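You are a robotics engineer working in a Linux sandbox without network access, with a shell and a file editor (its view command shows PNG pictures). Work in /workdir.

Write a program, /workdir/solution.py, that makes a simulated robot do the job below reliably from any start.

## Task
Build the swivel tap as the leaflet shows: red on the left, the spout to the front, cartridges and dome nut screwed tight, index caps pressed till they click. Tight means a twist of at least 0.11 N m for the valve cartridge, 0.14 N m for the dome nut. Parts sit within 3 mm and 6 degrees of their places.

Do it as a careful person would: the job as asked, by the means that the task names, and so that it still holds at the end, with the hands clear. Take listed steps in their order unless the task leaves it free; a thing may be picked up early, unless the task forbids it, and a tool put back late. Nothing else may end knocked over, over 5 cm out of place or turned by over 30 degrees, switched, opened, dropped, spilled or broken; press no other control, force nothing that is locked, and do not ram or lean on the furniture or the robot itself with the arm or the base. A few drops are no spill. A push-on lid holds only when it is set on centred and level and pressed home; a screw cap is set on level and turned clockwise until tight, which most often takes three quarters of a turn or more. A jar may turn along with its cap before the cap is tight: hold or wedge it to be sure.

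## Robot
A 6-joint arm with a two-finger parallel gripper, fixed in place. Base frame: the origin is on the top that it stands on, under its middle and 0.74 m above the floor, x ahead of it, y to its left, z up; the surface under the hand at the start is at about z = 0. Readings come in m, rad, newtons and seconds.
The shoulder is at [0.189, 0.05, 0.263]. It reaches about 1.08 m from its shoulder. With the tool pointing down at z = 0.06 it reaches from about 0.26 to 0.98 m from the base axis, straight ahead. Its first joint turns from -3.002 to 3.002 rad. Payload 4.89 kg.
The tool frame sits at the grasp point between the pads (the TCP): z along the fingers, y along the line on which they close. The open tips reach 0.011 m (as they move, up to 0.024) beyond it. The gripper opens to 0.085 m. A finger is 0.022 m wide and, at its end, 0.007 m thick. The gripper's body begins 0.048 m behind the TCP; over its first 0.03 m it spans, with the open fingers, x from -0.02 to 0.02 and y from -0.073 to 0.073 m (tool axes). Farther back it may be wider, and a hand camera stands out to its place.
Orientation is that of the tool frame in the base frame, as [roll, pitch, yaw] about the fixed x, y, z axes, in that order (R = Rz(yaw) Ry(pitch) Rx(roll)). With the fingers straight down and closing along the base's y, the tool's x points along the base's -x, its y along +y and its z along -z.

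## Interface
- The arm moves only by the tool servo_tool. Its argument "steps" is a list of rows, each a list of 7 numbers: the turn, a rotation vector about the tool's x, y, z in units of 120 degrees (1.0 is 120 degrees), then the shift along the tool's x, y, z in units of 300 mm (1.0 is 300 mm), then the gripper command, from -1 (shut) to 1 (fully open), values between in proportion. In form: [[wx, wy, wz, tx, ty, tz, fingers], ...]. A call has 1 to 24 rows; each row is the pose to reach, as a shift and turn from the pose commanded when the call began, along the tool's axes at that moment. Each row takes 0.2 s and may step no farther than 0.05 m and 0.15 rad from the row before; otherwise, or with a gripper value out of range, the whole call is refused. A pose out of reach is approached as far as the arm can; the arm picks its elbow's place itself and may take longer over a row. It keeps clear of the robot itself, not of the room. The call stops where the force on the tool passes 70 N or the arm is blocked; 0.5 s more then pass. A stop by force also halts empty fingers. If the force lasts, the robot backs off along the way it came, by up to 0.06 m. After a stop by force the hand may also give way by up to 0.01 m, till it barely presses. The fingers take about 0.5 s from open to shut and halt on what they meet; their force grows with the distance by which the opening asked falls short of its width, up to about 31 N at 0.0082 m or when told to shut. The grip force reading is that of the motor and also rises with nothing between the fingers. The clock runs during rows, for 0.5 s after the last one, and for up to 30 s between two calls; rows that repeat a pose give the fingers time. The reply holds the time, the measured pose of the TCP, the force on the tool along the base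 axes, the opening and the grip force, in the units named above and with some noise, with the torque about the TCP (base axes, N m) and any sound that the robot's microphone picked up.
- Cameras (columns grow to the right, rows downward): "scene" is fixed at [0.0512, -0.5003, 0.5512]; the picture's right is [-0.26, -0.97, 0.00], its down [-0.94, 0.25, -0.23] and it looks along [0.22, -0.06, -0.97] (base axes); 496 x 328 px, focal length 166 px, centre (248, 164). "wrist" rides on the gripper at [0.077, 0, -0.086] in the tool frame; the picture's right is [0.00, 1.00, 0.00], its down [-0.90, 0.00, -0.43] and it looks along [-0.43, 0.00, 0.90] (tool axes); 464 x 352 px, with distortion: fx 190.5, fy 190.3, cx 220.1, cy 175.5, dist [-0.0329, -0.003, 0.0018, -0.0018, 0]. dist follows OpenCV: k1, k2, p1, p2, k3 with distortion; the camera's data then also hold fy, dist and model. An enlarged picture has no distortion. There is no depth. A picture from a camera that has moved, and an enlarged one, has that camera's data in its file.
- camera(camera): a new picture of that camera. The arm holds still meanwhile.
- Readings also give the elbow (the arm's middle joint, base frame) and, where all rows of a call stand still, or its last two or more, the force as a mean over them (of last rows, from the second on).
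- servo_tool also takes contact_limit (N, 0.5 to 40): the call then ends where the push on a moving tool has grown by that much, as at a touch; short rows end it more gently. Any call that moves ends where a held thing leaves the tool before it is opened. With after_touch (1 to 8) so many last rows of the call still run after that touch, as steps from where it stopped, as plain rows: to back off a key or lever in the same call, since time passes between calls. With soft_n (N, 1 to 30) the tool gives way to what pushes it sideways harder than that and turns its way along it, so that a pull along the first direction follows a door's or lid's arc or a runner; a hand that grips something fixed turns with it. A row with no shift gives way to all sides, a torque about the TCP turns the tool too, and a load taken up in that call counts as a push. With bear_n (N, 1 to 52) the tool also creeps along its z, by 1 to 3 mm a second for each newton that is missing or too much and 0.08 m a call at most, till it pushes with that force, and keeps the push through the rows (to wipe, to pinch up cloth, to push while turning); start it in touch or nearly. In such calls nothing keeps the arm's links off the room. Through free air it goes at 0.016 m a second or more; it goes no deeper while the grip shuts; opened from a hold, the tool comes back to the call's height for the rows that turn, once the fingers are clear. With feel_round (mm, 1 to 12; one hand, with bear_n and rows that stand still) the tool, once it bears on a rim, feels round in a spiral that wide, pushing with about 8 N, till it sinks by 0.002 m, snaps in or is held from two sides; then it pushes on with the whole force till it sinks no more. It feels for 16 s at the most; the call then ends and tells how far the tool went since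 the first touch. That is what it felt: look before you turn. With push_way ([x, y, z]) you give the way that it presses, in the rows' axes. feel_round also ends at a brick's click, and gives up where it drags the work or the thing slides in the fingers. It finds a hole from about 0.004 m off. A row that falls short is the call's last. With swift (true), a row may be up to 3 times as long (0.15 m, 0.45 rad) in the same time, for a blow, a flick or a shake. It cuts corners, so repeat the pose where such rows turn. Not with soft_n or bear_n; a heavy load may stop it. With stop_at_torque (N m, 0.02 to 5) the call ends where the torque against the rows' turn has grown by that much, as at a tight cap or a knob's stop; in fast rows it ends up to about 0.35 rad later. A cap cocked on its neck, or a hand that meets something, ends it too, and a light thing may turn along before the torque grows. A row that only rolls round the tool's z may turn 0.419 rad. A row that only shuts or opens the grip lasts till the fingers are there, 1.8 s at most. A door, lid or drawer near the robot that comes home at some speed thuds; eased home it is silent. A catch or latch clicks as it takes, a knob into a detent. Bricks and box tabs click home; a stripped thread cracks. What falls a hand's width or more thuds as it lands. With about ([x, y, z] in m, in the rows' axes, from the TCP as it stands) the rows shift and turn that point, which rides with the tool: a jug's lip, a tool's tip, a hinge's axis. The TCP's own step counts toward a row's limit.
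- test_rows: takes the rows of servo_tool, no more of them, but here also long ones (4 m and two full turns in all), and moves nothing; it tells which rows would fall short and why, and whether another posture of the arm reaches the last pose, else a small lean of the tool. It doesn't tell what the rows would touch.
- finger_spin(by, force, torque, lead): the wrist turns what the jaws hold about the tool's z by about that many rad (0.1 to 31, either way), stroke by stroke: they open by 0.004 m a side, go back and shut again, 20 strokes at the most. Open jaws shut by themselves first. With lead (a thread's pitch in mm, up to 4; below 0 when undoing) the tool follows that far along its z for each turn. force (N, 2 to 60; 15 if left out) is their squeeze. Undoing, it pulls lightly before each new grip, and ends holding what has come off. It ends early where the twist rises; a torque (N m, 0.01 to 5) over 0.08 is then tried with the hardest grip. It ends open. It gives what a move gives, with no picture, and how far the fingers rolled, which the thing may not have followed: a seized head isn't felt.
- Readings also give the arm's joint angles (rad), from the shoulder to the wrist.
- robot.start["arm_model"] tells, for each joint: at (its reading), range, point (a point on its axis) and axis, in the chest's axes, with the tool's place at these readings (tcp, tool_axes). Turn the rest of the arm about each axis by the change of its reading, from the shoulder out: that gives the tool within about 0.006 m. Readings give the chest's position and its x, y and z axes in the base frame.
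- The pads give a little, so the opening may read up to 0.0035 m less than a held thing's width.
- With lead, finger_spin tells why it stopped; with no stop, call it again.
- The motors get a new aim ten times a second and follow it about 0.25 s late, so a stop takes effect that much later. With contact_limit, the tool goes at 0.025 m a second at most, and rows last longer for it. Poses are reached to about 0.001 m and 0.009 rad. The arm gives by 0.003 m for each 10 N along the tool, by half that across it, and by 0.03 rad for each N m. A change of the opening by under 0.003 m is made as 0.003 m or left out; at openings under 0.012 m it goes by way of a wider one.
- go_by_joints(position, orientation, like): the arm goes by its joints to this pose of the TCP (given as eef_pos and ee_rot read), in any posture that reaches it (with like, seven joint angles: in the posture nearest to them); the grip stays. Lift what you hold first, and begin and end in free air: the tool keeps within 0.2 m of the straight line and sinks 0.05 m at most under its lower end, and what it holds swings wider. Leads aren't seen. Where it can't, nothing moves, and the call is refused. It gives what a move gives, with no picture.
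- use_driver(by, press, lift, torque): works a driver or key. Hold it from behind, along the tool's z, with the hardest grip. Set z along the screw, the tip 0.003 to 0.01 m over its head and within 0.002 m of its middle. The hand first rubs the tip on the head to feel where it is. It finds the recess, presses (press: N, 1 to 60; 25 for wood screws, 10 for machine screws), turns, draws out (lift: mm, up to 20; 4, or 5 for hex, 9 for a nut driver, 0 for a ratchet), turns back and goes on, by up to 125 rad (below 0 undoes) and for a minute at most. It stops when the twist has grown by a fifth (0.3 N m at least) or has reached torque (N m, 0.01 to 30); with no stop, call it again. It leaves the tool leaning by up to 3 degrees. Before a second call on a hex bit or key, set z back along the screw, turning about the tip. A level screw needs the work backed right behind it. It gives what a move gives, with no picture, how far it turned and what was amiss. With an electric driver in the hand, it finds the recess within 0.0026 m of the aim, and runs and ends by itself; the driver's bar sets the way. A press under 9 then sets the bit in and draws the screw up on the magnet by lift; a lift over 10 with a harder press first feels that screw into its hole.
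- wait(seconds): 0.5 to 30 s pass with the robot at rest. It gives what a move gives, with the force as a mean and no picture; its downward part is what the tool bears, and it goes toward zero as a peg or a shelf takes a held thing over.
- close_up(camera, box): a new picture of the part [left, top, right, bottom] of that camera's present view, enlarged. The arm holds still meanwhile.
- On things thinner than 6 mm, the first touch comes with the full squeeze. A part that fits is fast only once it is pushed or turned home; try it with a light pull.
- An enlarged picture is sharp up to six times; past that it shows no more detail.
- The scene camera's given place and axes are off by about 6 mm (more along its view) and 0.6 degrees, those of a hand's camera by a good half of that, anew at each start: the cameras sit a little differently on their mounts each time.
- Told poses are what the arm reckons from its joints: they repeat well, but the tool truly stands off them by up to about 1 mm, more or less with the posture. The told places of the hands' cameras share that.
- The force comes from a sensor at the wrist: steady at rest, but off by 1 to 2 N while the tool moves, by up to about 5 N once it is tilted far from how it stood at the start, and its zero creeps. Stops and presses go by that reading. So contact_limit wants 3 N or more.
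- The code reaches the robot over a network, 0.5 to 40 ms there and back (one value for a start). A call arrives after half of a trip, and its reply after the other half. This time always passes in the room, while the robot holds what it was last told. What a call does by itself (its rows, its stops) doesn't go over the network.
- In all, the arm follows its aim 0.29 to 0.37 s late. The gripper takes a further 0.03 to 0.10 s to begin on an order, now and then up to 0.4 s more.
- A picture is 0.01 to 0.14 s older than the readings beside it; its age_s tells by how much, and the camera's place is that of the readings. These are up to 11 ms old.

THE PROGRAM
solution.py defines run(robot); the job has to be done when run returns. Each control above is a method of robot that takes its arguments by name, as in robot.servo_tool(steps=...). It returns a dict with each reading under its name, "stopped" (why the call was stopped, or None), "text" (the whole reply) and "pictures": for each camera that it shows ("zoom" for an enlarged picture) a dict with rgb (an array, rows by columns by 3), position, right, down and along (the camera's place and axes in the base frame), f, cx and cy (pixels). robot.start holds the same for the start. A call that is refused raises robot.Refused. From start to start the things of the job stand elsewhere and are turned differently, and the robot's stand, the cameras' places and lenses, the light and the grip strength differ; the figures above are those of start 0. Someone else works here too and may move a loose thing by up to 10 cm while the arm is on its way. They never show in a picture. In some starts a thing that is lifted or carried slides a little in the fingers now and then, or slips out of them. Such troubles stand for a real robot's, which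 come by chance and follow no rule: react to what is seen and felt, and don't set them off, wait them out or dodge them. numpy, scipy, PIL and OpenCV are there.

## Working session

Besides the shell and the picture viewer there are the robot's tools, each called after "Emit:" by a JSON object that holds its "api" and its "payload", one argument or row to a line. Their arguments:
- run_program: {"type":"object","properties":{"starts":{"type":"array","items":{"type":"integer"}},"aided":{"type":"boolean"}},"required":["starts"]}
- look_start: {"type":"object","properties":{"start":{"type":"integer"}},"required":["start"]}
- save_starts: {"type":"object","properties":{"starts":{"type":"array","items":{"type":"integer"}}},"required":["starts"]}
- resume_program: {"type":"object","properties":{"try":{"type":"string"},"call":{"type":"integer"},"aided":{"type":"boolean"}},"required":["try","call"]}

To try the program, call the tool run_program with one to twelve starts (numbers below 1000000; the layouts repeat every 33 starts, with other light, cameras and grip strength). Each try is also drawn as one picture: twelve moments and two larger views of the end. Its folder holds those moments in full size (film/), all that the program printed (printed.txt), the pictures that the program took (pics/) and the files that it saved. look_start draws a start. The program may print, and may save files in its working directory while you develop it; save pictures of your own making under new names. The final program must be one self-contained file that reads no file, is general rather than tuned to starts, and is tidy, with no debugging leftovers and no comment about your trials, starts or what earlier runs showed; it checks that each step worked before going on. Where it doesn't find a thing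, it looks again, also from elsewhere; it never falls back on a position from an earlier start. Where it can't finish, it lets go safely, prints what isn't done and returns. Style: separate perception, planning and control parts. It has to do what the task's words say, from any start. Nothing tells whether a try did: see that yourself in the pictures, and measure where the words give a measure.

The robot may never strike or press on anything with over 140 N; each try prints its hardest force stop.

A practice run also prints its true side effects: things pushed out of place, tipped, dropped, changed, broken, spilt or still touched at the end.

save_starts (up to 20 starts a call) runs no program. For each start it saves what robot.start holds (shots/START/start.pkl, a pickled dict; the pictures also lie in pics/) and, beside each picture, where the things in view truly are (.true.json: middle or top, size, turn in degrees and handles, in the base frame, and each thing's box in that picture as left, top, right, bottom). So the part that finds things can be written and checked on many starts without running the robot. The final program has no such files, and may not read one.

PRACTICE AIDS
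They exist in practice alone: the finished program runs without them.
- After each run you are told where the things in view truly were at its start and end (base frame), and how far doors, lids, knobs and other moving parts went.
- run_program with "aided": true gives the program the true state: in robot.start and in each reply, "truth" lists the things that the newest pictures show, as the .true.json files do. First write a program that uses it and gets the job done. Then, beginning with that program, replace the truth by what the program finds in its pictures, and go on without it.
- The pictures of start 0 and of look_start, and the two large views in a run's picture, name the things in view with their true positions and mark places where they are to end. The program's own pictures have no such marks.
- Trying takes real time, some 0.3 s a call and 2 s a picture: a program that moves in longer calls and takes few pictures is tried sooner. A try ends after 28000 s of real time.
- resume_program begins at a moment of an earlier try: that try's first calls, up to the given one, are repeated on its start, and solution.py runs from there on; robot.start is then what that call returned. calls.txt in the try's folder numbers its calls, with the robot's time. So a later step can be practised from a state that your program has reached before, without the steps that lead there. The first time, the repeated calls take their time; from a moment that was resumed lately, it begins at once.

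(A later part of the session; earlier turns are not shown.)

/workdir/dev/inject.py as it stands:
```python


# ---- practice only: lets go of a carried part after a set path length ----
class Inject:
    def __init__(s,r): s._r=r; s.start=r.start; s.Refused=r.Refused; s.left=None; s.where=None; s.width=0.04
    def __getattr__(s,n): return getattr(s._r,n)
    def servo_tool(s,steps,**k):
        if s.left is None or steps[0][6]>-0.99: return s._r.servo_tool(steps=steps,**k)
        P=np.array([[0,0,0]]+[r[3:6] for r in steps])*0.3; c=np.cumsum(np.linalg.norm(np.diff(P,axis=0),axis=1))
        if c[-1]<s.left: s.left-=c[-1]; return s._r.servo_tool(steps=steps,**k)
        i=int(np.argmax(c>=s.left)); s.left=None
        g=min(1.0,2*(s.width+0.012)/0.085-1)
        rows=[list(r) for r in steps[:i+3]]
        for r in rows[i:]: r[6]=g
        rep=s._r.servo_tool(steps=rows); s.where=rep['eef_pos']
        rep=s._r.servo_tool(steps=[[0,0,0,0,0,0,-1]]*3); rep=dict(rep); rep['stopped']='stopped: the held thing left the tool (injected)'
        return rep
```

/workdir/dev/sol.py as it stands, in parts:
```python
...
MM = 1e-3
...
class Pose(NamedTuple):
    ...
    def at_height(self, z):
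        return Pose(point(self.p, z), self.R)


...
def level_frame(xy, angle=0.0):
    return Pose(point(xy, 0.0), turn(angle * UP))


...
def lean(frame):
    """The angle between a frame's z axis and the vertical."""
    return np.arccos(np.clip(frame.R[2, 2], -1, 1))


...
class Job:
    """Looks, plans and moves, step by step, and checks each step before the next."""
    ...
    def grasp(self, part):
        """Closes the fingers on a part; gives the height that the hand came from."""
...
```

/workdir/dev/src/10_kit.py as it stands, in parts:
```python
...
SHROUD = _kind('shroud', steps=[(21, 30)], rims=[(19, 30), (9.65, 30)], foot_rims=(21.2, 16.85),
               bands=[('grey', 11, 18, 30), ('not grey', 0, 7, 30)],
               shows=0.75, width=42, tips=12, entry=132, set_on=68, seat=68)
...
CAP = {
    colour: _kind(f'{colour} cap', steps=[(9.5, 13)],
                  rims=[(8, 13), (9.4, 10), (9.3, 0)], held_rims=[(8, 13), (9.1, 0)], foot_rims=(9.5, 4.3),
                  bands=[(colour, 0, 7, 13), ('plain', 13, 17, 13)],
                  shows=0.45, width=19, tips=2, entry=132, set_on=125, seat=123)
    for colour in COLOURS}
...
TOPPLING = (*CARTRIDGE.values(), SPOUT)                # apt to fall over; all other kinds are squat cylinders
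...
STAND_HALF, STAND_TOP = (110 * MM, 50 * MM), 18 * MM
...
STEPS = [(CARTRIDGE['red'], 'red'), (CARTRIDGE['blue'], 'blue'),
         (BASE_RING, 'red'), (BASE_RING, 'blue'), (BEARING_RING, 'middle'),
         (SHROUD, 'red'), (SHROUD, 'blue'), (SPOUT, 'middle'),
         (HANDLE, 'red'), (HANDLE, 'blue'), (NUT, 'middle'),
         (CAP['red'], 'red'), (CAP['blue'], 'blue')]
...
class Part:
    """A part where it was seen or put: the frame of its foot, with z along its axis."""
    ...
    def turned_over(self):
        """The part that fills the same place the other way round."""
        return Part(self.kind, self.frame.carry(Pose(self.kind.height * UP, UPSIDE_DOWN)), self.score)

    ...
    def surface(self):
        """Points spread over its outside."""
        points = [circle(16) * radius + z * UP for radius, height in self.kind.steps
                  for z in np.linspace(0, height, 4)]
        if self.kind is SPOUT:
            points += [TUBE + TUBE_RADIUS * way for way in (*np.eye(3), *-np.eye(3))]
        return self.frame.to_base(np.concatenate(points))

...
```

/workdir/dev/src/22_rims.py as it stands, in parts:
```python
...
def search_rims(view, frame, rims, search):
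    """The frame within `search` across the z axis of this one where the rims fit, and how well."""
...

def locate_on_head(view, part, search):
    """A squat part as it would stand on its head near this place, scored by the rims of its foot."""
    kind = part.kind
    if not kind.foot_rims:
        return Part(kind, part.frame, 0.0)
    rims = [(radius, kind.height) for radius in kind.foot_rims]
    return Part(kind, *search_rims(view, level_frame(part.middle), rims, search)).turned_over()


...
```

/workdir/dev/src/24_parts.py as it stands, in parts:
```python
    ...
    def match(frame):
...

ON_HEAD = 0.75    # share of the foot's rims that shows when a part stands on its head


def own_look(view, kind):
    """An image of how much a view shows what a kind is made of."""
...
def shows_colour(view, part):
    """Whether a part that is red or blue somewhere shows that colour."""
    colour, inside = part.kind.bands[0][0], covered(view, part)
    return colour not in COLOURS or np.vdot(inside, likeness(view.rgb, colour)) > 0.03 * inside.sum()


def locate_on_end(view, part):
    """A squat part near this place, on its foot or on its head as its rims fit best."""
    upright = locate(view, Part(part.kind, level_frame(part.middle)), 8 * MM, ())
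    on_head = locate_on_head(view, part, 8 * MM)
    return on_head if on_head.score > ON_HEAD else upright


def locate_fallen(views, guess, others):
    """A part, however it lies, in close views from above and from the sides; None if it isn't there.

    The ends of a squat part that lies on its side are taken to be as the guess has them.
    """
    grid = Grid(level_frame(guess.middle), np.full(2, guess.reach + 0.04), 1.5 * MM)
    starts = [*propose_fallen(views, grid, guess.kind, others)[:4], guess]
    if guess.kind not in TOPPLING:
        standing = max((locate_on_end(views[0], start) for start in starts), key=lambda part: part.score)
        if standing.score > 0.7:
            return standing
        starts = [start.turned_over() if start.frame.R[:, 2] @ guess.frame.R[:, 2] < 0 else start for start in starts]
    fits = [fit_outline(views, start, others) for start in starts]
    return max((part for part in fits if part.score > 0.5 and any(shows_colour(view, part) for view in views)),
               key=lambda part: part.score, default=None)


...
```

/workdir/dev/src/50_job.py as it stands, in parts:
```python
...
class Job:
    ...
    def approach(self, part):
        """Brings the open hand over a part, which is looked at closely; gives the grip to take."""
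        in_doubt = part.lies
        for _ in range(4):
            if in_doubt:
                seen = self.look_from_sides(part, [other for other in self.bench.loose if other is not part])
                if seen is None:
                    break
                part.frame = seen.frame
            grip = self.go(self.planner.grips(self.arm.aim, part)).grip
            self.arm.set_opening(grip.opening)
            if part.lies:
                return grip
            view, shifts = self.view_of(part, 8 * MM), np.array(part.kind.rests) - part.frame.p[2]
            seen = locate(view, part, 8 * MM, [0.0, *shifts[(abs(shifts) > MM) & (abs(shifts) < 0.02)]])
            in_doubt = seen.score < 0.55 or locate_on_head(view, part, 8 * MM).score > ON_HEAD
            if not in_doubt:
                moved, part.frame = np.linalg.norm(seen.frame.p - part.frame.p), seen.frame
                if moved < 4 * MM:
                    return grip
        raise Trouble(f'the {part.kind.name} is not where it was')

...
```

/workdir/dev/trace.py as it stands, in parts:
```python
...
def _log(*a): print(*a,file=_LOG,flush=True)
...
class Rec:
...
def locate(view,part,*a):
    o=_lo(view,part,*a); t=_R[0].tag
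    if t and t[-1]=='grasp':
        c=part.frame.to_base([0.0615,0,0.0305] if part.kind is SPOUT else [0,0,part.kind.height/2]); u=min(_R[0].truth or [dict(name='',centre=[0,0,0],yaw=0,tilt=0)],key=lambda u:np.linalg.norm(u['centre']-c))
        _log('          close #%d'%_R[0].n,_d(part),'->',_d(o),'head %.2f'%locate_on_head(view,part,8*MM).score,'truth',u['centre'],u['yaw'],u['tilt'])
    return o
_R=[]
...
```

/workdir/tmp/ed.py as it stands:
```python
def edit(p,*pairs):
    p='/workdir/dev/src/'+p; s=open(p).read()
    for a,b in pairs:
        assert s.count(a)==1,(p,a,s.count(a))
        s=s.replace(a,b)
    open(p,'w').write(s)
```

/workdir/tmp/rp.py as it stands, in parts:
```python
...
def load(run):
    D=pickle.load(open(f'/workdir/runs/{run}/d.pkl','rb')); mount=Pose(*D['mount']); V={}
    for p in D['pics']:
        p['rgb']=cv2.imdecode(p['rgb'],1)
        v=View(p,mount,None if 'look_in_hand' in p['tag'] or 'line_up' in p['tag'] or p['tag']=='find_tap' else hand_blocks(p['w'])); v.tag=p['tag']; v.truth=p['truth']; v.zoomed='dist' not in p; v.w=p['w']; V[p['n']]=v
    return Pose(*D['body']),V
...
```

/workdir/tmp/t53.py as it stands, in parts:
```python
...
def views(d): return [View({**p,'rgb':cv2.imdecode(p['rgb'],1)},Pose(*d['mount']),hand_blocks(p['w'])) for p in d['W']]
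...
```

View /workdir/tmp/a.png

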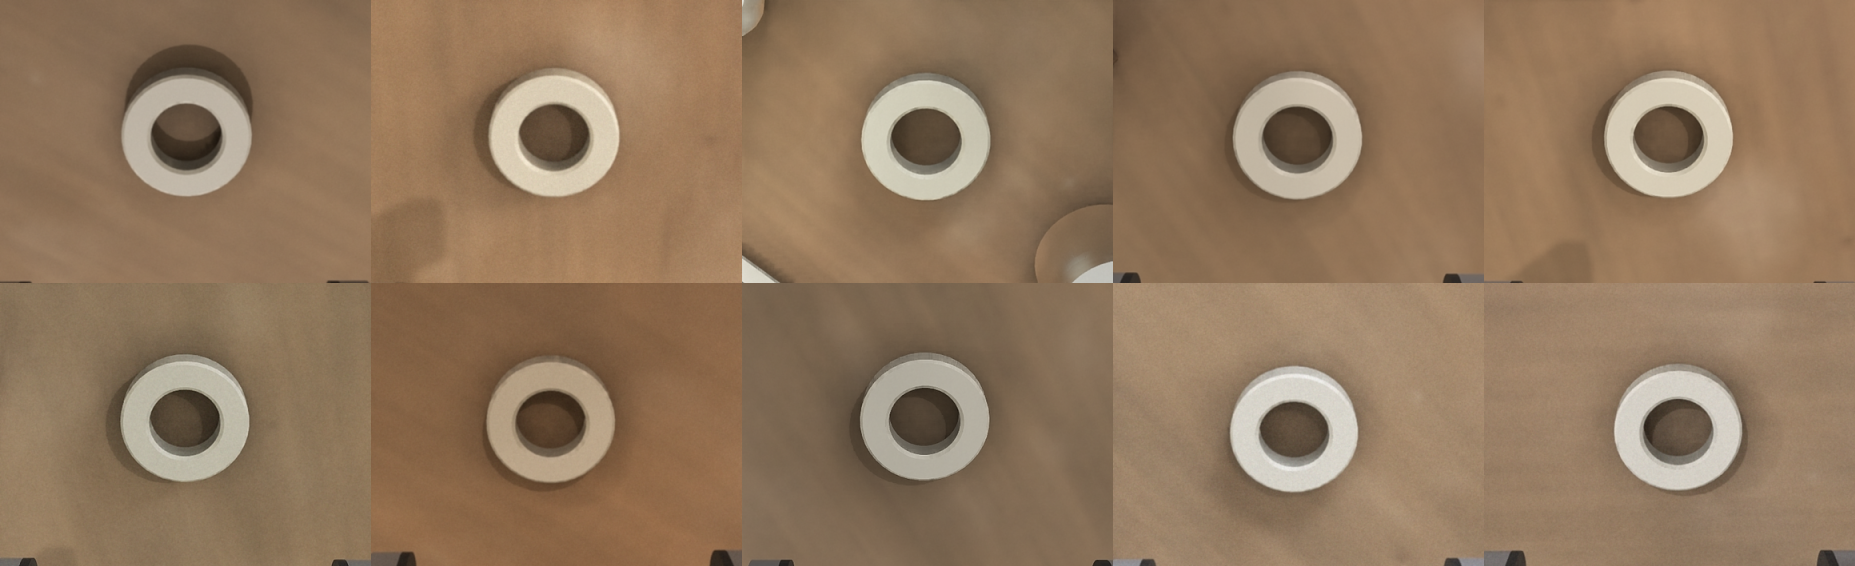

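```bash
cd /workdir/tmp; python3 - <<'E'
from ed import edit
edit('22_rims.py',
('''def locate_on_head(view, part, search):
    """A squat part as it would stand on its head near this place, scored by the rims of its foot."""
    kind = part.kind
    if not kind.foot_rims:
        return Part(kind, part.frame, 0.0)
    rims = [(radius, kind.height) for radius in kind.foot_rims]
    return Part(kind, *search_rims(view, level_frame(part.middle), rims, search)).turned_over()
''','''def locate_on_end(view, part):
    """A squat part that stands near this place: on its foot, or on its head if the rims of its foot show."""
    kind = part.kind
    frame = level_frame(part.middle).at_height(STAND_TOP if part.surface()[:, 2].min() > 12 * MM else 0.0)
    upright = Part(kind, *search_rims(view, frame, kind.rims, 8 * MM))
    if kind.foot_rims:
        turned = Part(kind, *search_rims(view, frame, [(radius, kind.height) for radius in kind.foot_rims], 8 * MM))
        if turned.score > max(0.45, upright.score - 0.1):
            return turned.turned_over()
    return upright
'''))
edit('24_parts.py',
('''ON_HEAD = 0.75    # share of the foot's rims that shows when a part stands on its head


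''',''),
('''def locate_on_end(view, part):
    """A squat part near this place, on its foot or on its head as its rims fit best."""
    upright = locate(view, Part(part.kind, level_frame(part.middle)), 8 * MM, ())
    on_head = locate_on_head(view, part, 8 * MM)
    return on_head if on_head.score > ON_HEAD else upright


''',''),
('''    return max((part for part in fits if part.score > 0.5 and any(shows_colour(view, part) for view in views)),
               key=lambda part: part.score, default=None)
''','''    best = max((part for part in fits if part.score > 0.5 and any(shows_colour(view, part) for view in views)),
               key=lambda part: part.score, default=None)
    if best is not None and best.kind not in TOPPLING and abs(best.frame.R[2, 2]) > 0.95:
        return locate_on_end(views[0], best)
    return best
'''))
edit('50_job.py',("locate_on_head(view, part, 8 * MM).score > ON_HEAD","part.kind not in TOPPLING and locate_on_end(view, part).on_head"))
E
sed -i "s/'head %.2f'%locate_on_head(view,part,8\*MM).score,//" ../dev/trace.py
../dev/build.sh; cat > t63.py <<'E'
from rp import *
import re
K={k.name:k for k,_ in STEPS}
for run in ('030_start45','030_start39'):
    b,V=load(run)
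    for l in open(f'/workdir/runs/{run}/log.txt'):
        m=re.match(r'FLIP ([a-z ]+) (lay|stand) # (\d+) .*-> <.*?> \[(.*?)\]',l)
        if not m: continue
        k=K[m[1]]; n=int(m[3]); c=np.array(eval(m[4]))*MM
        vs=[V[j] for j in sorted(V) if j<=n][-3:]
        p=Part(k,level_frame(c))
        o=locate_fallen(vs,p,[])
        print(run,k.name,m[2],[(round(locate(v,p,8*MM).score,2),round(locate_on_end(v,p).score,2),int(locate_on_end(v,p).on_head)) for v in vs],o and (round(np.degrees(lean(o.frame))),round(o.score,2),np.round((o.middle-c)*1e3,1)))
E
python3 t63.py | sed 's/np.float[0-9]*//g'
```

```text
2195 ../solution.py
030_start45 red cap lay [((0.54), (0.54), 0), ((0.48), (0.48), 0), ((0.51), (0.51), 0)] (90, (0.87), array([ 0. ,  0. , -0.5]))
030_start45 red cap stand [((0.46), (0.99), 1), ((0.46), (0.93), 1), ((0.46), (0.93), 1)] (180, (0.99), array([-0., -0., -0.]))
030_start45 shroud lay [((0.15), (0.15), 0), ((0.2), (0.2), 0), ((0.17), (0.17), 0)] (90, (0.83), array([-0.3,  0.6,  0.3]))
030_start45 shroud stand [((0.33), (0.9), 1), ((0.41), (0.85), 1), ((0.42), (0.97), 1)] (180, (0.9), array([ 0.9, -0.9, -4.5]))
030_start45 dome nut lay [(0.0, 0.0, 0), ((0.45), (0.45), 0), ((0.53), (0.53), 0)] None
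030_start45 dome nut stand [((0.24), (0.94), 1), ((0.37), (0.94), 1), ((0.37), (0.93), 1)] (180, (0.94), array([ 0.4,  0.5, -4.2]))
030_start45 handle lay [((0.09), (0.09), 0), ((0.08), (0.08), 0), ((0.07), (0.07), 0)] (90, (0.85), array([-0.2,  0.2, -0.1]))
030_start45 handle stand [((0.67), (0.48), 1), ((0.71), (0.64), 1), ((0.47), (0.52), 1)] (180, (0.48), array([ 0.7, -0.5, -2.3]))
030_start45 base ring lay [((0.12), (0.12), 0), ((0.13), (0.13), 0), ((0.12), (0.12), 0)] (90, (0.73), array([-0.1,  0.1,  0.2]))
030_start45 base ring stand [((0.39), (0.85), 1), ((0.4), (0.92), 1), ((0.7), (0.99), 1)] (180, (0.85), array([ 0. , -0.1, -5.1]))
030_start45 bearing ring lay [((0.1), (0.1), 0), ((0.17), (0.17), 0), ((0.14), (0.14), 0)] (90, (0.94), array([ 0. , -0.1, -0.1]))
030_start45 bearing ring stand [(0.0, 0.0, 0), ((0.98), (0.98), 0), ((0.98), (0.98), 0)] None
030_start39 red cap lay [((0.46), (0.46), 0), ((0.52), (0.46), 1), ((0.52), (0.52), 0)] (91, (0.85), array([-0.,  0., -0.]))
030_start39 shroud lay [((0.21), (0.21), 0), ((0.19), (0.19), 0), ((0.16), (0.16), 0)] (90, (0.79), array([ 0.5,  0.1, -0. ]))
030_start39 shroud stand [((0.29), (0.85), 1), ((0.39), (0.84), 1), ((0.41), (0.93), 1)] (180, (0.85), array([ 0.7,  1.2, -4.8]))
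030_start39 dome nut lay [((0.43), (0.43), 0), ((0.56), (0.56), 0), ((0.48), (0.48), 0)] (90, (0.68), array([ 0.2, -0.1,  0.1]))
030_start39 dome nut stand [((0.21), (0.9), 1), ((0.4), (0.99), 1), ((0.37), (0.94), 1)] (180, (0.9), array([-0.7, -0.2, -4.4]))
030_start39 handle lay [((0.11), (0.11), 0), ((0.12), (0.12), 0), ((0.14), (0.14), 0)] (90, (0.85), array([ 0.1,  0.1, -0.5]))
030_start39 handle stand [((0.46), (0.61), 1), ((0.53), (0.61), 1), ((0.48), (0.61), 1)] (180, (0.61), array([ 0.2, -0.2, -0.2]))
030_start39 base ring lay [((0.16), (0.16), 0), ((0.24), (0.24), 0), ((0.16), (0.16), 0)] (90, (0.72), array([-0.1, -0.1,  0. ]))
030_start39 base ring stand [((0.42), (0.85), 1), ((0.66), (0.91), 1), ((0.71), (0.98), 1)] (180, (0.85), array([ 0.1,  0.1, -5.3]))
030_start39 bearing ring lay [((0.12), (0.12), 0), ((0.21), (0.21), 0), ((0.2), (0.2), 0)] (90, (0.89), array([-0.,  0.,  0.]))
030_start39 bearing ring stand [((0.97), (0.97), 0), ((0.97), (0.97), 0), ((0.98), (0.98), 0)] (0, (0.97), array([-0., -0.,  0.]))
```

```bash
cd /workdir/tmp; grep -h "look_closely" ../runs/02[3-8]*/log.txt | grep '^          look_closely' | sed 's/.*-> <//; s/ \[.* s / /; s/>.*//' | awk '{s=$NF; $NF=""; if (s<0.72) print $0,s}' | sort | uniq -c | awk '{printf "%s; ",$0}' | tr -s ' '; python3 - <<'E'
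from ed import edit
edit('50_job.py',
('''        in_doubt = part.lies
        for _ in range(4):
''','''        in_doubt, least = part.lies, 0.57
        for _ in range(4):
'''),
('''                part.frame = seen.frame
            grip =''','''                part.frame, least = seen.frame, 0.5
            grip ='''),
("in_doubt = seen.score < 0.55 or","in_doubt = seen.score < least or"))
E
cat ../dev/exp_fall.py ../dev/exp_round.py
```

```text
 1 bearing ring 0.25; 1 blue cap 0.60; 

def run(robot):
    inj=Inject(robot); robot=Rec(inj); _R[:]=[robot]; job=Job(robot); rng=np.random.default_rng(int(abs(robot.start['eef_pos'][0])*1e5)+1)
    done=set(); grasp=job.grasp
    def g(part):
        h=grasp(part)
        if part.kind in TOPPLING and part.kind not in done:
            done.add(part.kind); inj.left=rng.uniform(0.05,0.24); inj.width=job.load.grip.width; _log('   INJECT',part.kind.name,inj.left)
        return h
    job.grasp=g
    try:
        job.find_tap(); job.calibrate(); job.survey()
        for step in [STEPS[i] for i in (0,1,4,7)]:
            try: job.build(*step); job.to_do.remove(step)
            except Trouble as e: print('FAILED',e)
        job.withdraw()
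    except Exception: _log(_tb.format_exc()); print(_tb.format_exc()[-600:])
    finally:
        b=job.bench.body
        _pk.dump(dict(pics=robot.pics,body=None if b is None else tuple(b),mount=tuple(job.camera.mount)),open('d.pkl','wb'))
        print('calls',robot.n,'t',robot.t,'cpu',round(_tm.process_time()))


def run(robot):
    inj=Inject(robot); robot=Rec(inj); _R[:]=[robot]; job=Job(robot); rng=np.random.default_rng(int(abs(robot.start['eef_pos'][0])*1e5)+1)
    try:
        job.find_tap(); job.calibrate(); job.survey(); B=job.bench
        for part in [p for p in B.loose if p.kind not in TOPPLING]:
            try:
                h=job.grasp(part); inj.left=left=rng.uniform(0.08,0.26); inj.width=job.load.grip.width
                B.loose.remove(part); job.arm.probe(0.04*UP,15,8*MM); job.rise(h)
                st=[s for k,s in STEPS if k is part.kind][0]
                job.go(job.planner.fittings(job.arm.aim,B.seated(part.kind,st),job.load.grip))
                if inj.left is not None: inj.left=None; job.set_down()
            except Trouble as e: pass
            inj.left=None; job.load=None; job.arm.set_opening(0.04); job.rise(0.2)
            _log('DROP',part.kind.name,_f(part.frame.p),int(left*1e3),_f(inj.where or 0)); inj.where=None
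        n=len(robot.pics); job.survey(); T={}
        for p in robot.pics[n:]:
            for u in p['truth'] or []: T[tuple(np.round(u['centre'],2))]=u
        for u in T.values(): _log('END',u['name'],u['centre'],u['tilt'])
        print('found',len(B.loose),[(u['name'],u['centre'][2],u['tilt']) for u in T.values() if (u['tilt']>5 or u['centre'][2]>0.016) and not any(w in u['name'] for w in ('cartr','spout','leaf','stand'))])
    except Exception: _log(_tb.format_exc()); print(_tb.format_exc()[-600:])
    finally:
        b=job.bench.body
        _pk.dump(dict(pics=robot.pics,body=None if b is None else tuple(b),mount=tuple(job.camera.mount)),open('d.pkl','wb'))
```

```bash
cd /workdir/dev; cat > exp_all.py <<'E'


def run(robot):
    inj=Inject(robot); robot=Rec(inj); _R[:]=[robot]; job=Job(robot); rng=np.random.default_rng(int(abs(robot.start['eef_pos'][0])*1e5)+2)
    done=set(); grasp=job.grasp; lu=job.line_up
    def g(part):
        h=grasp(part); key=len(job.to_do)
        if job.load.grip.use=='fit' and part.kind is job.to_do[0][0] and key not in done:
            done.add(key)
            if part.kind in (SHROUD,*CAP.values()) or rng.random()<0.35:
                inj.left=rng.uniform(0.08,0.28); inj.width=job.load.grip.width; _log('   INJECT',part.kind.name,inj.left)
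        return h
    def l(s): inj.left=None; return lu(s)
    job.grasp=g; job.line_up=l
    try: job.run()
    except Exception: _log(_tb.format_exc()); print(_tb.format_exc()[-600:])
    finally:
        b=job.bench.body
        _pk.dump(dict(pics=robot.pics,body=None if b is None else tuple(b),mount=tuple(job.camera.mount)),open('d.pkl','wb'))
        print('calls',robot.n,'t',robot.t,'cpu',round(_tm.process_time()))
E
cat trace.py inject.py exp_all.py > tail.py; cd ..; dev/build.sh dev/tail.py; cat dev/build.sh; python3 -c "import solution"
```

```text
2195 ../solution.py
#!/bin/bash
# usage: build.sh [tail.py]
cd /workdir/dev
cat src/[0-9]*.py > sol.py
if [ -n "$1" ]; then cat sol.py $1 > ../solution.py; else cp sol.py ../solution.py; fi
python3 -m py_compile ../solution.py && wc -l ../solution.py
cat: dev/tail.py: No such file or directory
```

```bash
cd /workdir; dev/build.sh tail.py; tail -5 solution.py | cut -c1-100
```

```text
2310 ../solution.py
    except Exception: _log(_tb.format_exc()); print(_tb.format_exc()[-600:])
    finally:
        b=job.bench.body
        _pk.dump(dict(pics=robot.pics,body=None if b is None else tuple(b),mount=tuple(job.camera.mo
        print('calls',robot.n,'t',robot.t,'cpu',round(_tm.process_time()))
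```

Emit:
{"api": "run_program", "payload": {
  "starts": [66,67,71,73,75,78],
  "aided": true
}}

```text
start 66: the program ran to its end; ended at 1706 s after 1567 calls; force stops 0; side effects: none; picture: runs/031_start66/film.png
truly, at the start (base frame, m): base ring middle [0.237, -0.647, 0.005], turned 29.0 degrees; valve shroud middle [0.479, -0.86, 0.015], turned -99.0 degrees; fluted handle middle [0.459, -0.671, 0.012], turned -44.0 degrees; base ring middle [0.389, -0.449, 0.005], turned 71.0 degrees; valve shroud middle [0.139, -0.383, 0.015], turned 55.0 degrees; fluted handle middle [0.329, -0.754, 0.012], turned -54.0 degrees; bearing ring middle [0.492, -0.775, 0.005], turned 110.0 degrees; swivel spout middle [-0.006, -0.365, 0.048], turned 149.0 degrees; valve cartridge middle [0.012, -0.481, 0.041], turned 129.0 degrees; index cap middle [0.205, -0.591, 0.006], turned 172.0 degrees; valve cartridge middle [0.046, -0.524, 0.041], turned 129.0 degrees; index cap middle [0.166, -0.617, 0.006], turned 118.0 degrees; dome nut middle [0.136, -0.289, 0.01], turned -78.0 degrees; peg stand middle [0.0, -0.465, 0.027], turned 129.0 degrees; leaflet middle [0.02, -0.777, 0.133], turned 135.0 degrees
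truly, at the end (base frame, m): base ring middle [0.251, -0.49, 0.063], turned 0.0 degrees; valve shroud middle [0.598, -0.359, 0.021], turned 86.0 degrees; fluted handle middle [0.459, -0.671, 0.012], turned -44.0 degrees; base ring middle [0.359, -0.597, 0.063], turned 81.0 degrees; valve shroud middle [0.359, -0.596, 0.083], turned 143.0 degrees; fluted handle middle [0.329, -0.754, 0.012], turned -54.0 degrees; bearing ring middle [0.306, -0.544, 0.063], turned 94.0 degrees; swivel spout middle [-0.006, -0.365, 0.048], turned 149.0 degrees; valve cartridge middle [0.359, -0.597, 0.097], turned 135.0 degrees; index cap middle [0.229, -0.597, 0.006], turned 159.0 degrees; valve cartridge middle [0.252, -0.489, 0.097], turned 75.0 degrees; index cap middle [0.179, -0.65, 0.006], turned 108.0 degrees; dome nut middle [0.136, -0.289, 0.01], turned -78.0 degrees; leaflet middle [0.02, -0.777, 0.133], turned 135.0 degrees; peg stand middle [-0.001, -0.465, 0.027], turned 129.0 degrees
blue cartridge: there is no way to get there.
blue cartridge: a free move ended early: stopped: the held thing left the tool (injected).
base ring: a free move ended early: stopped: the held thing left the tool (injected).
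shroud: a free move ended early: stopped: the held thing left the tool (injected).
shroud: a guarded move ended early: stopped in row 5: the held thing left the tool; the commanded pose is now the measured one.
shroud: a free move ended early: stopped: the held thing left the tool (injected).
shroud: it is nowhere to be seen.
shroud: it is nowhere to be seen.
shroud: it is nowhere to be seen.
shroud: it is nowhere to be seen.
shroud: it is nowhere to be seen.
shroud: it is nowhere to be seen.
shroud: it is nowhere to be seen.
shroud: it is nowhere to be seen.
Stopped: the shroud could not be fitted.
Not done: shroud at the blue station.
Not done: spout at the middle station.
Not done: handle at the red station.
Not done: handle at the blue station.
Not done: dome nut at the middle station.
Not done: red cap at the red station.
Not done: blue cap at the blue station.
calls 1563 t 1706.0 cpu 357

start 67: the program ran to its end; ended at 1985 s after 1133 calls; force stops 0; side effects: none; picture: runs/031_start67/film.png
truly, at the start (base frame, m): base ring middle [0.366, 0.0, 0.005], turned 94.0 degrees; valve shroud middle [0.683, 0.019, 0.015], turned 44.0 degrees; fluted handle middle [0.651, -0.279, 0.012], turned -154.0 degrees; base ring middle [0.569, -0.311, 0.005], turned 130.0 degrees; valve shroud middle [0.481, -0.319, 0.015], turned -100.0 degrees; fluted handle middle [0.743, -0.289, 0.012], turned 139.0 degrees; bearing ring middle [0.775, 0.023, 0.005], turned -28.0 degrees; swivel spout middle [0.213, -0.238, 0.048], turned -155.0 degrees; valve cartridge middle [0.32, -0.287, 0.041], turned -175.0 degrees; valve cartridge middle [0.375, -0.282, 0.041], turned -175.0 degrees; index cap middle [0.423, -0.201, 0.006], turned 87.0 degrees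; dome nut middle [0.355, -0.129, 0.01], turned -21.0 degrees; leaflet middle [0.512, -0.484, 0.133], turned 175.0 degrees; peg stand middle [0.3, -0.289, 0.027], turned -175.0 degrees; masking tape roll middle [0.08, -0.508, 0.012], turned -180.0 degrees
truly, at the end (base frame, m): base ring middle [0.676, -0.117, 0.063], turned 80.0 degrees; valve shroud middle [0.525, -0.117, 0.083], turned -15.0 degrees; fluted handle middle [0.524, -0.118, 0.111], turned -138.0 degrees; base ring middle [0.524, -0.118, 0.063], turned -112.0 degrees; valve shroud middle [0.677, -0.118, 0.083], turned -71.0 degrees; fluted handle middle [0.676, -0.118, 0.111], turned -101.0 degrees; bearing ring middle [0.6, -0.118, 0.063], turned 1.0 degrees; swivel spout middle [0.6, -0.056, 0.096], turned -180.0 degrees; index cap middle [0.676, -0.118, 0.13], turned 170.0 degrees; index cap middle [0.524, -0.118, 0.13], turned -5.0 degrees; dome nut middle [0.6, -0.118, 0.115], turned 39.0 degrees; leaflet middle [0.512, -0.484, 0.133], turned 175.0 degrees
base ring: the fingers did not close on the base ring as they should.
base ring: a free move ended early: stopped: the held thing left the tool (injected).
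base ring: a guarded move ended early: stopped in row 6: the held thing left the tool; the commanded pose is now the measured one.
base ring: a free move ended early: stopped: the held thing left the tool (injected).
bearing ring: a free move ended early: stopped: the held thing left the tool (injected).
shroud: a free move ended early: stopped: the held thing left the tool (injected).
shroud: a free move ended early: stopped: the held thing left the tool (injected).
dome nut: a free move ended early: stopped: the held thing left the tool (injected).
red cap: a free move ended early: stopped: the held thing left the tool (injected).
blue cap: a free move ended early: stopped: the held thing left the tool (injected).
calls 1125 t 1984.9 cpu 194

start 71: the program ran to its end; ended at 1928 s after 1029 calls; force stops 1, the hardest at 70 N; side effects: none; picture: runs/031_start71/film.png
truly, at the start (base frame, m): base ring middle [0.113, 0.356, 0.005], turned 105.0 degrees; valve shroud middle [0.137, 0.67, 0.015], turned 118.0 degrees; fluted handle middle [0.432, 0.811, 0.012], turned -98.0 degrees; base ring middle [0.355, 0.792, 0.005], turned -119.0 degrees; valve shroud middle [0.404, 0.509, 0.015], turned 26.0 degrees; fluted handle middle [0.343, 0.684, 0.012], turned 37.0 degrees; bearing ring middle [0.162, 0.81, 0.005], turned 152.0 degrees; swivel spout middle [0.364, 0.155, 0.048], turned -37.0 degrees; valve cartridge middle [0.359, 0.272, 0.041], turned -58.0 degrees; index cap middle [0.338, 0.527, 0.006], turned -71.0 degrees; valve cartridge middle [0.33, 0.318, 0.041], turned -58.0 degrees; index cap middle [0.338, 0.453, 0.006], turned -82.0 degrees; dome nut middle [0.181, 0.373, 0.01], turned -126.0 degrees
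truly, at the end (base frame, m): base ring middle [0.219, 0.626, 0.063], turned 105.0 degrees; valve shroud middle [0.219, 0.626, 0.083], turned 178.0 degrees; fluted handle middle [0.218, 0.474, 0.111], turned -98.0 degrees; base ring middle [0.219, 0.473, 0.063], turned -118.0 degrees; valve shroud middle [0.219, 0.474, 0.083], turned -39.0 degrees; fluted handle middle [0.218, 0.626, 0.111], turned 158.0 degrees; swivel spout middle [0.156, 0.55, 0.096], turned -90.0 degrees; index cap middle [0.218, 0.626, 0.13], turned -39.0 degrees; valve cartridge middle [0.218, 0.474, 0.097], turned 92.0 degrees; index cap middle [0.289, 0.599, 0.006], turned 160.0 degrees; dome nut middle [0.218, 0.55, 0.115], turned -165.0 degrees; leaflet middle [0.589, 0.545, 0.133], turned -91.0 degrees
red cartridge: a free move ended early: stopped: the held thing left the tool (injected).
blue cartridge: a free move ended early: stopped: the held thing left the tool (injected).
shroud: a free move ended early: stopped: the held thing left the tool (injected).
shroud: a free move ended early: stopped: the held thing left the tool (injected).
blue cap: a free move ended early: stopped: the held thing left the tool (injected).
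blue cap: there is no way to get there.
blue cap: there is no way to get there.
blue cap: there is no way to get there.
blue cap: there is no way to get there.
blue cap: there is no way to get there.
blue cap: there is no way to get there.
blue cap: there is no way to get there.
blue cap: there is no way to get there.
blue cap: there is no way to get there.
Stopped: the blue cap could not be fitted.
Not done: blue cap at the blue station.
calls 1024 t 1928.0 cpu 217

start 73: the program ran to its end; ended at 2392 s after 1420 calls; force stops 0; side effects: none; picture: runs/031_start73/film.png
truly, at the start (base frame, m): base ring middle [0.608, -0.051, 0.005], turned -52.0 degrees; valve shroud middle [0.482, -0.374, 0.015], turned -101.0 degrees; fluted handle middle [0.682, 0.031, 0.012], turned 69.0 degrees; base ring middle [0.728, -0.298, 0.005], turned -115.0 degrees; valve shroud middle [0.45, 0.04, 0.015], turned -27.0 degrees; fluted handle middle [0.915, -0.234, 0.012], turned -62.0 degrees; bearing ring middle [0.824, -0.028, 0.005], turned 88.0 degrees; swivel spout middle [0.196, -0.265, 0.048], turned -164.0 degrees; valve cartridge middle [0.293, -0.331, 0.041], turned 175.0 degrees; index cap middle [0.569, -0.301, 0.006], turned -117.0 degrees; valve cartridge middle [0.348, -0.335, 0.041], turned 175.0 degrees; index cap middle [0.602, -0.252, 0.006], turned -141.0 degrees; dome nut middle [0.388, -0.149, 0.01], turned -111.0 degrees; leaflet middle [0.467, -0.522, 0.133], turned -178.0 degrees
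truly, at the end (base frame, m): base ring middle [0.677, -0.168, 0.063], turned -128.0 degrees; valve shroud middle [0.676, -0.168, 0.083], turned -85.0 degrees; fluted handle middle [0.676, -0.168, 0.111], turned 24.0 degrees; base ring middle [0.524, -0.168, 0.063], turned -169.0 degrees; valve shroud middle [0.524, -0.168, 0.083], turned -169.0 degrees; fluted handle middle [0.524, -0.168, 0.111], turned -30.0 degrees; swivel spout middle [0.599, -0.106, 0.096], turned -179.0 degrees; index cap middle [0.668, -0.18, 0.13], turned -103.0 degrees; valve cartridge middle [0.524, -0.168, 0.097], turned -12.0 degrees; index cap middle [0.602, -0.252, 0.006], turned -141.0 degrees; dome nut middle [0.6, -0.168, 0.115], turned -93.0 degrees; leaflet middle [0.47, -0.534, 0.133], turned -180.0 degrees
blue cartridge: a free move ended early: stopped: the held thing left the tool (injected).
base ring: a free move ended early: stopped: the held thing left the tool (injected).
base ring: a free move ended early: stopped: the held thing left the tool (injected).
bearing ring: the fingers did not close on the bearing ring as they should.
shroud: a free move ended early: stopped: the held thing left the tool (injected).
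shroud: a free move ended early: stopped: the held thing left the tool (injected).
spout: a free move ended early: stopped: the held thing left the tool (injected).
handle: a free move ended early: stopped: the held thing left the tool (injected).
red cap: a free move ended early: stopped: the held thing left the tool (injected).
red cap: it is nowhere to be seen.
red cap: it is nowhere to be seen.
red cap: it is nowhere to be seen.
red cap: it is nowhere to be seen.
red cap: it is nowhere to be seen.
red cap: it is nowhere to be seen.
red cap: it is nowhere to be seen.
red cap: it is nowhere to be seen.
red cap: it is nowhere to be seen.
Stopped: the red cap could not be fitted.
Not done: red cap at the red station.
Not done: blue cap at the blue station.
calls 1412 t 2392.1 cpu 299

start 75: the program ran to its end; ended at 1684 s after 915 calls; force stops 0; side effects: mx handle2 was dropped, not set down; mx spout was dropped, not set down; picture: runs/031_start75/film.png
truly, at the start (base frame, m): base ring middle [0.379, 0.052, 0.005], turned -89.0 degrees; valve shroud middle [0.719, -0.254, 0.015], turned 105.0 degrees; fluted handle middle [0.909, -0.139, 0.012], turned 105.0 degrees; base ring middle [0.721, 0.05, 0.005], turned 51.0 degrees; valve shroud middle [0.608, -0.165, 0.015], turned -65.0 degrees; fluted handle middle [0.565, -0.272, 0.012], turned 170.0 degrees; bearing ring middle [0.646, -0.262, 0.005], turned 33.0 degrees; swivel spout middle [0.23, -0.192, 0.048], turned -157.0 degrees; valve cartridge middle [0.334, -0.244, 0.041], turned -177.0 degrees; index cap middle [0.514, -0.185, 0.006], turned 56.0 degrees; valve cartridge middle [0.389, -0.242, 0.041], turned -177.0 degrees; index cap middle [0.496, -0.234, 0.006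], turned 152.0 degrees; dome nut middle [0.38, -0.048, 0.01], turned 166.0 degrees
truly, at the end (base frame, m): base ring middle [0.677, -0.068, 0.063], turned -60.0 degrees; valve shroud middle [0.524, -0.068, 0.083], turned 162.0 degrees; fluted handle middle [0.676, -0.068, 0.111], turned 91.0 degrees; base ring middle [0.523, -0.068, 0.063], turned 67.0 degrees; valve shroud middle [0.676, -0.069, 0.083], turned -154.0 degrees; fluted handle middle [0.524, -0.068, 0.111], turned 52.0 degrees; bearing ring middle [0.601, -0.068, 0.063], turned 46.0 degrees; swivel spout middle [0.601, -0.006, 0.096], turned 179.0 degrees; index cap middle [0.676, -0.068, 0.13], turned 83.0 degrees; index cap middle [0.524, -0.068, 0.13], turned 130.0 degrees; dome nut middle [0.6, -0.068, 0.115], turned -172.0 degrees; leaflet middle [0.614, -0.431, 0.133], turned -178.0 degrees
shroud: a free move ended early: stopped: the held thing left the tool (injected).
shroud: a free move ended early: stopped: the held thing left the tool (injected).
spout: a free move ended early: stopped: the held thing left the tool (injected).
handle: a free move ended early: stopped: the held thing left the tool (injected).
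handle: a free move ended early: stopped: the held thing left the tool (injected).
red cap: a free move ended early: stopped: the held thing left the tool (injected).
blue cap: a free move ended early: stopped: the held thing left the tool (injected).
calls 908 t 1684.0 cpu 110

start 78: the program ran to its end; ended at 1339 s after 823 calls; force stops 0; side effects: none; picture: runs/031_start78/film.png
truly, at the start (base frame, m): base ring middle [0.417, -0.117, 0.005], turned -117.0 degrees; valve shroud middle [0.596, -0.031, 0.015], turned -20.0 degrees; fluted handle middle [0.777, -0.375, 0.012], turned 135.0 degrees; base ring middle [0.844, -0.172, 0.005], turned -105.0 degrees; valve shroud middle [0.515, -0.427, 0.015], turned -125.0 degrees; fluted handle middle [0.369, -0.237, 0.012], turned -90.0 degrees; swivel spout middle [0.157, -0.369, 0.048], turned -155.0 degrees; valve cartridge middle [0.263, -0.418, 0.041], turned -175.0 degrees; index cap middle [0.549, -0.345, 0.006], turned -99.0 degrees; valve cartridge middle [0.318, -0.413, 0.041], turned -175.0 degrees; index cap middle [0.395, -0.322, 0.006], turned 163.0 degrees; dome nut middle [0.281, -0.256, 0.01], turned 137.0 degrees
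truly, at the end (base frame, m): base ring middle [0.474, -0.218, 0.063], turned -100.0 degrees; valve shroud middle [0.627, -0.218, 0.083], turned -50.0 degrees; fluted handle middle [0.777, -0.375, 0.012], turned 135.0 degrees; base ring middle [0.626, -0.218, 0.063], turned -119.0 degrees; valve shroud middle [0.431, -0.378, 0.021], turned 153.0 degrees; fluted handle middle [0.369, -0.237, 0.012], turned -90.0 degrees; bearing ring middle [0.551, -0.218, 0.063], turned -29.0 degrees; swivel spout middle [0.157, -0.369, 0.048], turned -155.0 degrees; valve cartridge middle [0.626, -0.218, 0.097], turned -120.0 degrees; index cap middle [0.546, -0.345, 0.006], turned -99.0 degrees; valve cartridge middle [0.474, -0.218, 0.097], turned -134.0 degrees; index cap middle [0.383, -0.3, 0.006], turned 147.0 degrees; dome nut middle [0.281, -0.256, 0.01], turned 137.0 degrees; leaflet middle [0.55, -0.596, 0.133], turned -180.0 degrees
red cartridge: a free move ended early: stopped: the held thing left the tool (injected).
shroud: a free move ended early: stopped: the held thing left the tool (injected).
shroud: a free move ended early: stopped: the held thing left the tool (injected).
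shroud: the fingers did not close on the shroud as they should.
shroud: the fingers did not close on the shroud as they should.
shroud: the fingers did not close on the shroud as they should.
shroud: the fingers did not close on the shroud as they should.
shroud: the fingers did not close on the shroud as they should.
shroud: the fingers did not close on the shroud as they should.
shroud: the fingers did not close on the shroud as they should.
shroud: the fingers did not close on the shroud as they should.
shroud: the fingers did not close on the shroud as they should.
Stopped: the shroud could not be fitted.
Not done: shroud at the blue station.
Not done: spout at the middle station.
Not done: handle at the red station.
Not done: handle at the blue station.
Not done: dome nut at the middle station.
Not done: red cap at the red station.
Not done: blue cap at the blue station.
calls 820 t 1339.0 cpu 199
```

```bash
cd /workdir; grep -n "INJECT\|!! build\|!! grasp\|fallen \|close #" runs/031_start78/log.txt | tail -42 | cut -c1-260 | awk '{$1=$1};1' | head -24; grep -n -B12 -m1 "!! grasp the fingers did not close" runs/031_start78/log.txt | cut -c1-200
```

```text
400: fallen 3 guess <shroud [646.2, -299.7, 30.0] lean 180.0 yaw 0.0 s 0.91> -> <shroud [646.3, -299.8, 30.0] lean 180.0 yaw 0.0 s 0.87> centre [646.3, -299.8, 15.0] []
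435: fallen 3 guess <shroud [649.6, -367.9, 21.0] lean 90.0 yaw -60.0 s 1.00> -> <shroud [653.1, -374.1, 20.2] lean 90.3 yaw -60.2 s 0.74> centre [640.1, -381.6, 20.1] [([0.641, -0.383, 0.02], -59.0, 90)]
457: close #370 <shroud [474.6, -392.7, 0.0] lean 0.0 yaw 0.0 s 1.00> -> <shroud [467.7, -396.1, 0.0] lean 0.0 yaw 0.0 s 0.99> truth [0.468, -0.396, 0.015] -75.0 0
461: close #374 <shroud [467.7, -396.1, 0.0] lean 0.0 yaw 0.0 s 1.00> -> <shroud [467.7, -396.3, 0.0] lean 0.0 yaw 0.0 s 0.99> truth [0.468, -0.396, 0.015] -75.0 0
466: INJECT shroud 0.2751440910791189
490: seek_fallen shroud
498: fallen 3 guess <shroud [437.1, -375.1, 38.3] lean 90.0 yaw 0.0 s 0.68> -> <shroud [424.5, -389.1, 19.7] lean 88.8 yaw 83.7 s 0.75> centre [439.4, -390.7, 20.0] [([0.439, -0.391, 0.021], 175.0, 90)]
517: fallen 3 guess <shroud [424.5, -389.1, 19.7] lean 88.8 yaw 83.7 s 0.75> -> <shroud [424.5, -389.0, 20.4] lean 89.3 yaw 83.2 s 0.77> centre [439.4, -390.8, 20.6] [([0.439, -0.391, 0.021], 175.0, 90)]
529: !! grasp the fingers did not close on the shroud as they should
549: seek_fallen shroud
557: fallen 3 guess <shroud [424.6, -372.6, 38.3] lean 90.0 yaw 0.0 s 0.69> -> <shroud [429.0, -372.7, 21.3] lean 91.7 yaw -7.7 s 0.74> centre [427.0, -387.5, 20.9] [([0.425, -0.388, 0.021], 172.0, 90)]
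576: fallen 3 guess <shroud [429.0, -372.7, 21.3] lean 91.7 yaw -7.7 s 0.74> -> <shroud [411.0, -385.5, 20.0] lean 88.3 yaw 80.5 s 0.75> centre [425.7, -388.0, 20.4] [([0.425, -0.388, 0.021], 172.0, 90)]
587: !! grasp the fingers did not close on the shroud as they should
607: seek_fallen shroud
615: fallen 3 guess <shroud [427.1, -387.6, 18.0] lean 0.0 yaw 36.0 s 0.70> -> <shroud [413.7, -383.5, 19.6] lean 89.8 yaw 77.3 s 0.73> centre [428.3, -386.8, 19.7] [([0.428, -0.387, 0.021], 169.0, 90)]
634: fallen 3 guess <shroud [413.7, -383.5, 19.6] lean 89.8 yaw 77.3 s 0.73> -> <shroud [414.1, -383.7, 20.0] lean 87.5 yaw 77.2 s 0.75> centre [428.7, -387.0, 20.7] [([0.428, -0.387, 0.021], 169.0, 90)]
650: !! grasp the fingers did not close on the shroud as they should
670: seek_fallen shroud
678: fallen 3 guess <shroud [409.6, -382.6, 18.0] lean 0.0 yaw 54.0 s 0.68> -> <shroud [408.3, -396.0, 20.0] lean 88.0 yaw 166.4 s 0.73> centre [411.9, -381.4, 20.5] [([0.41, -0.382, 0.021], 165.0, 90)]
697: fallen 3 guess <shroud [408.3, -396.0, 20.0] lean 88.0 yaw 166.4 s 0.73> -> <shroud [425.0, -385.5, 19.8] lean 90.0 yaw -106.1 s 0.73> centre [410.6, -381.4, 19.8] [([0.41, -0.382, 0.021], 165.0, 90)]
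705: !! grasp the fingers did not close on the shroud as they should
725: seek_fallen shroud
733: fallen 3 guess <shroud [419.6, -382.6, 18.0] lean 0.0 yaw 54.0 s 0.69> -> <shroud [407.1, -378.7, 19.7] lean 89.8 yaw 72.4 s 0.74> centre [421.4, -383.3, 19.7] [([0.421, -0.384, 0.021], 165.0, 90)]
752: fallen 3 guess <shroud [407.1, -378.7, 19.7] lean 89.8 yaw 72.4 s 0.74> -> <shroud [406.9, -378.5, 21.5] lean 90.7 yaw 71.8 s 0.75> centre [421.1, -383.2, 21.3] [([0.421, -0.384, 0.021], 165.0, 90)]
517-          fallen 3 guess <shroud [424.5, -389.1, 19.7] lean 88.8 yaw 83.7 s 0.75> -> <shroud [424.5, -389.0, 20.4] lean 89.3 yaw 83.2 s 0.77> centre [439.4, -390.8, 20.6] [([0.439, -0.391, 0.021],
518-      #422 782s servo_ 11  [448.7, -391.8, 119.7] F [1.7, 0.3, -2.3] w 7.9 0.0 
519-          go #422  -> <opt 3.11 [448.6, -391.9, 119.5] <grip stand 56.0 tilt 54>> 0.0s
520-      #423 783s servo_ 1  [448.8, -391.7, 119.6] F [1.0, 0.6, -2.5] w 55.9 0.1 
521-      #424 784s servo_ 2  [448.9, -391.7, 119.4] F [1.1, 0.7, -2.9] w 55.9 0.0 
522-      #425 788s servo_ 10 {'contact_limit': 6} [448.8, -392.2, 43.7] F [0.6, 0.5, -2.5] w 55.9 0.0 
523-      #426 789s servo_ 2  [448.8, -392.2, 43.9] F [0.5, 0.6, -2.2] w 55.9 0.1 
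524-      #427 790s servo_ 2  [448.8, -392.2, 43.8] F [0.4, 0.7, -2.2] w 55.9 0.1 
525-      #428 791s servo_ 2  [448.5, -391.2, 43.9] F [0.5, 1.2, -2.4] w 55.9 0.0 
526-      #429 792s servo_ 2  [448.5, -391.2, 43.9] F [0.6, 0.9, -2.1] w 55.9 0.1 
527-      #430 794s servo_ 4 {'contact_limit': 6} [449.0, -391.7, 34.4] F [1.1, -0.3, -1.9] w 55.9 0.1 
528-      #431 795s servo_ 1  [449.0, -391.8, 34.6] F [1.0, 0.0, -1.4] w 29.5 40.4 
529:        !! grasp the fingers did not close on the shroud as they should
```

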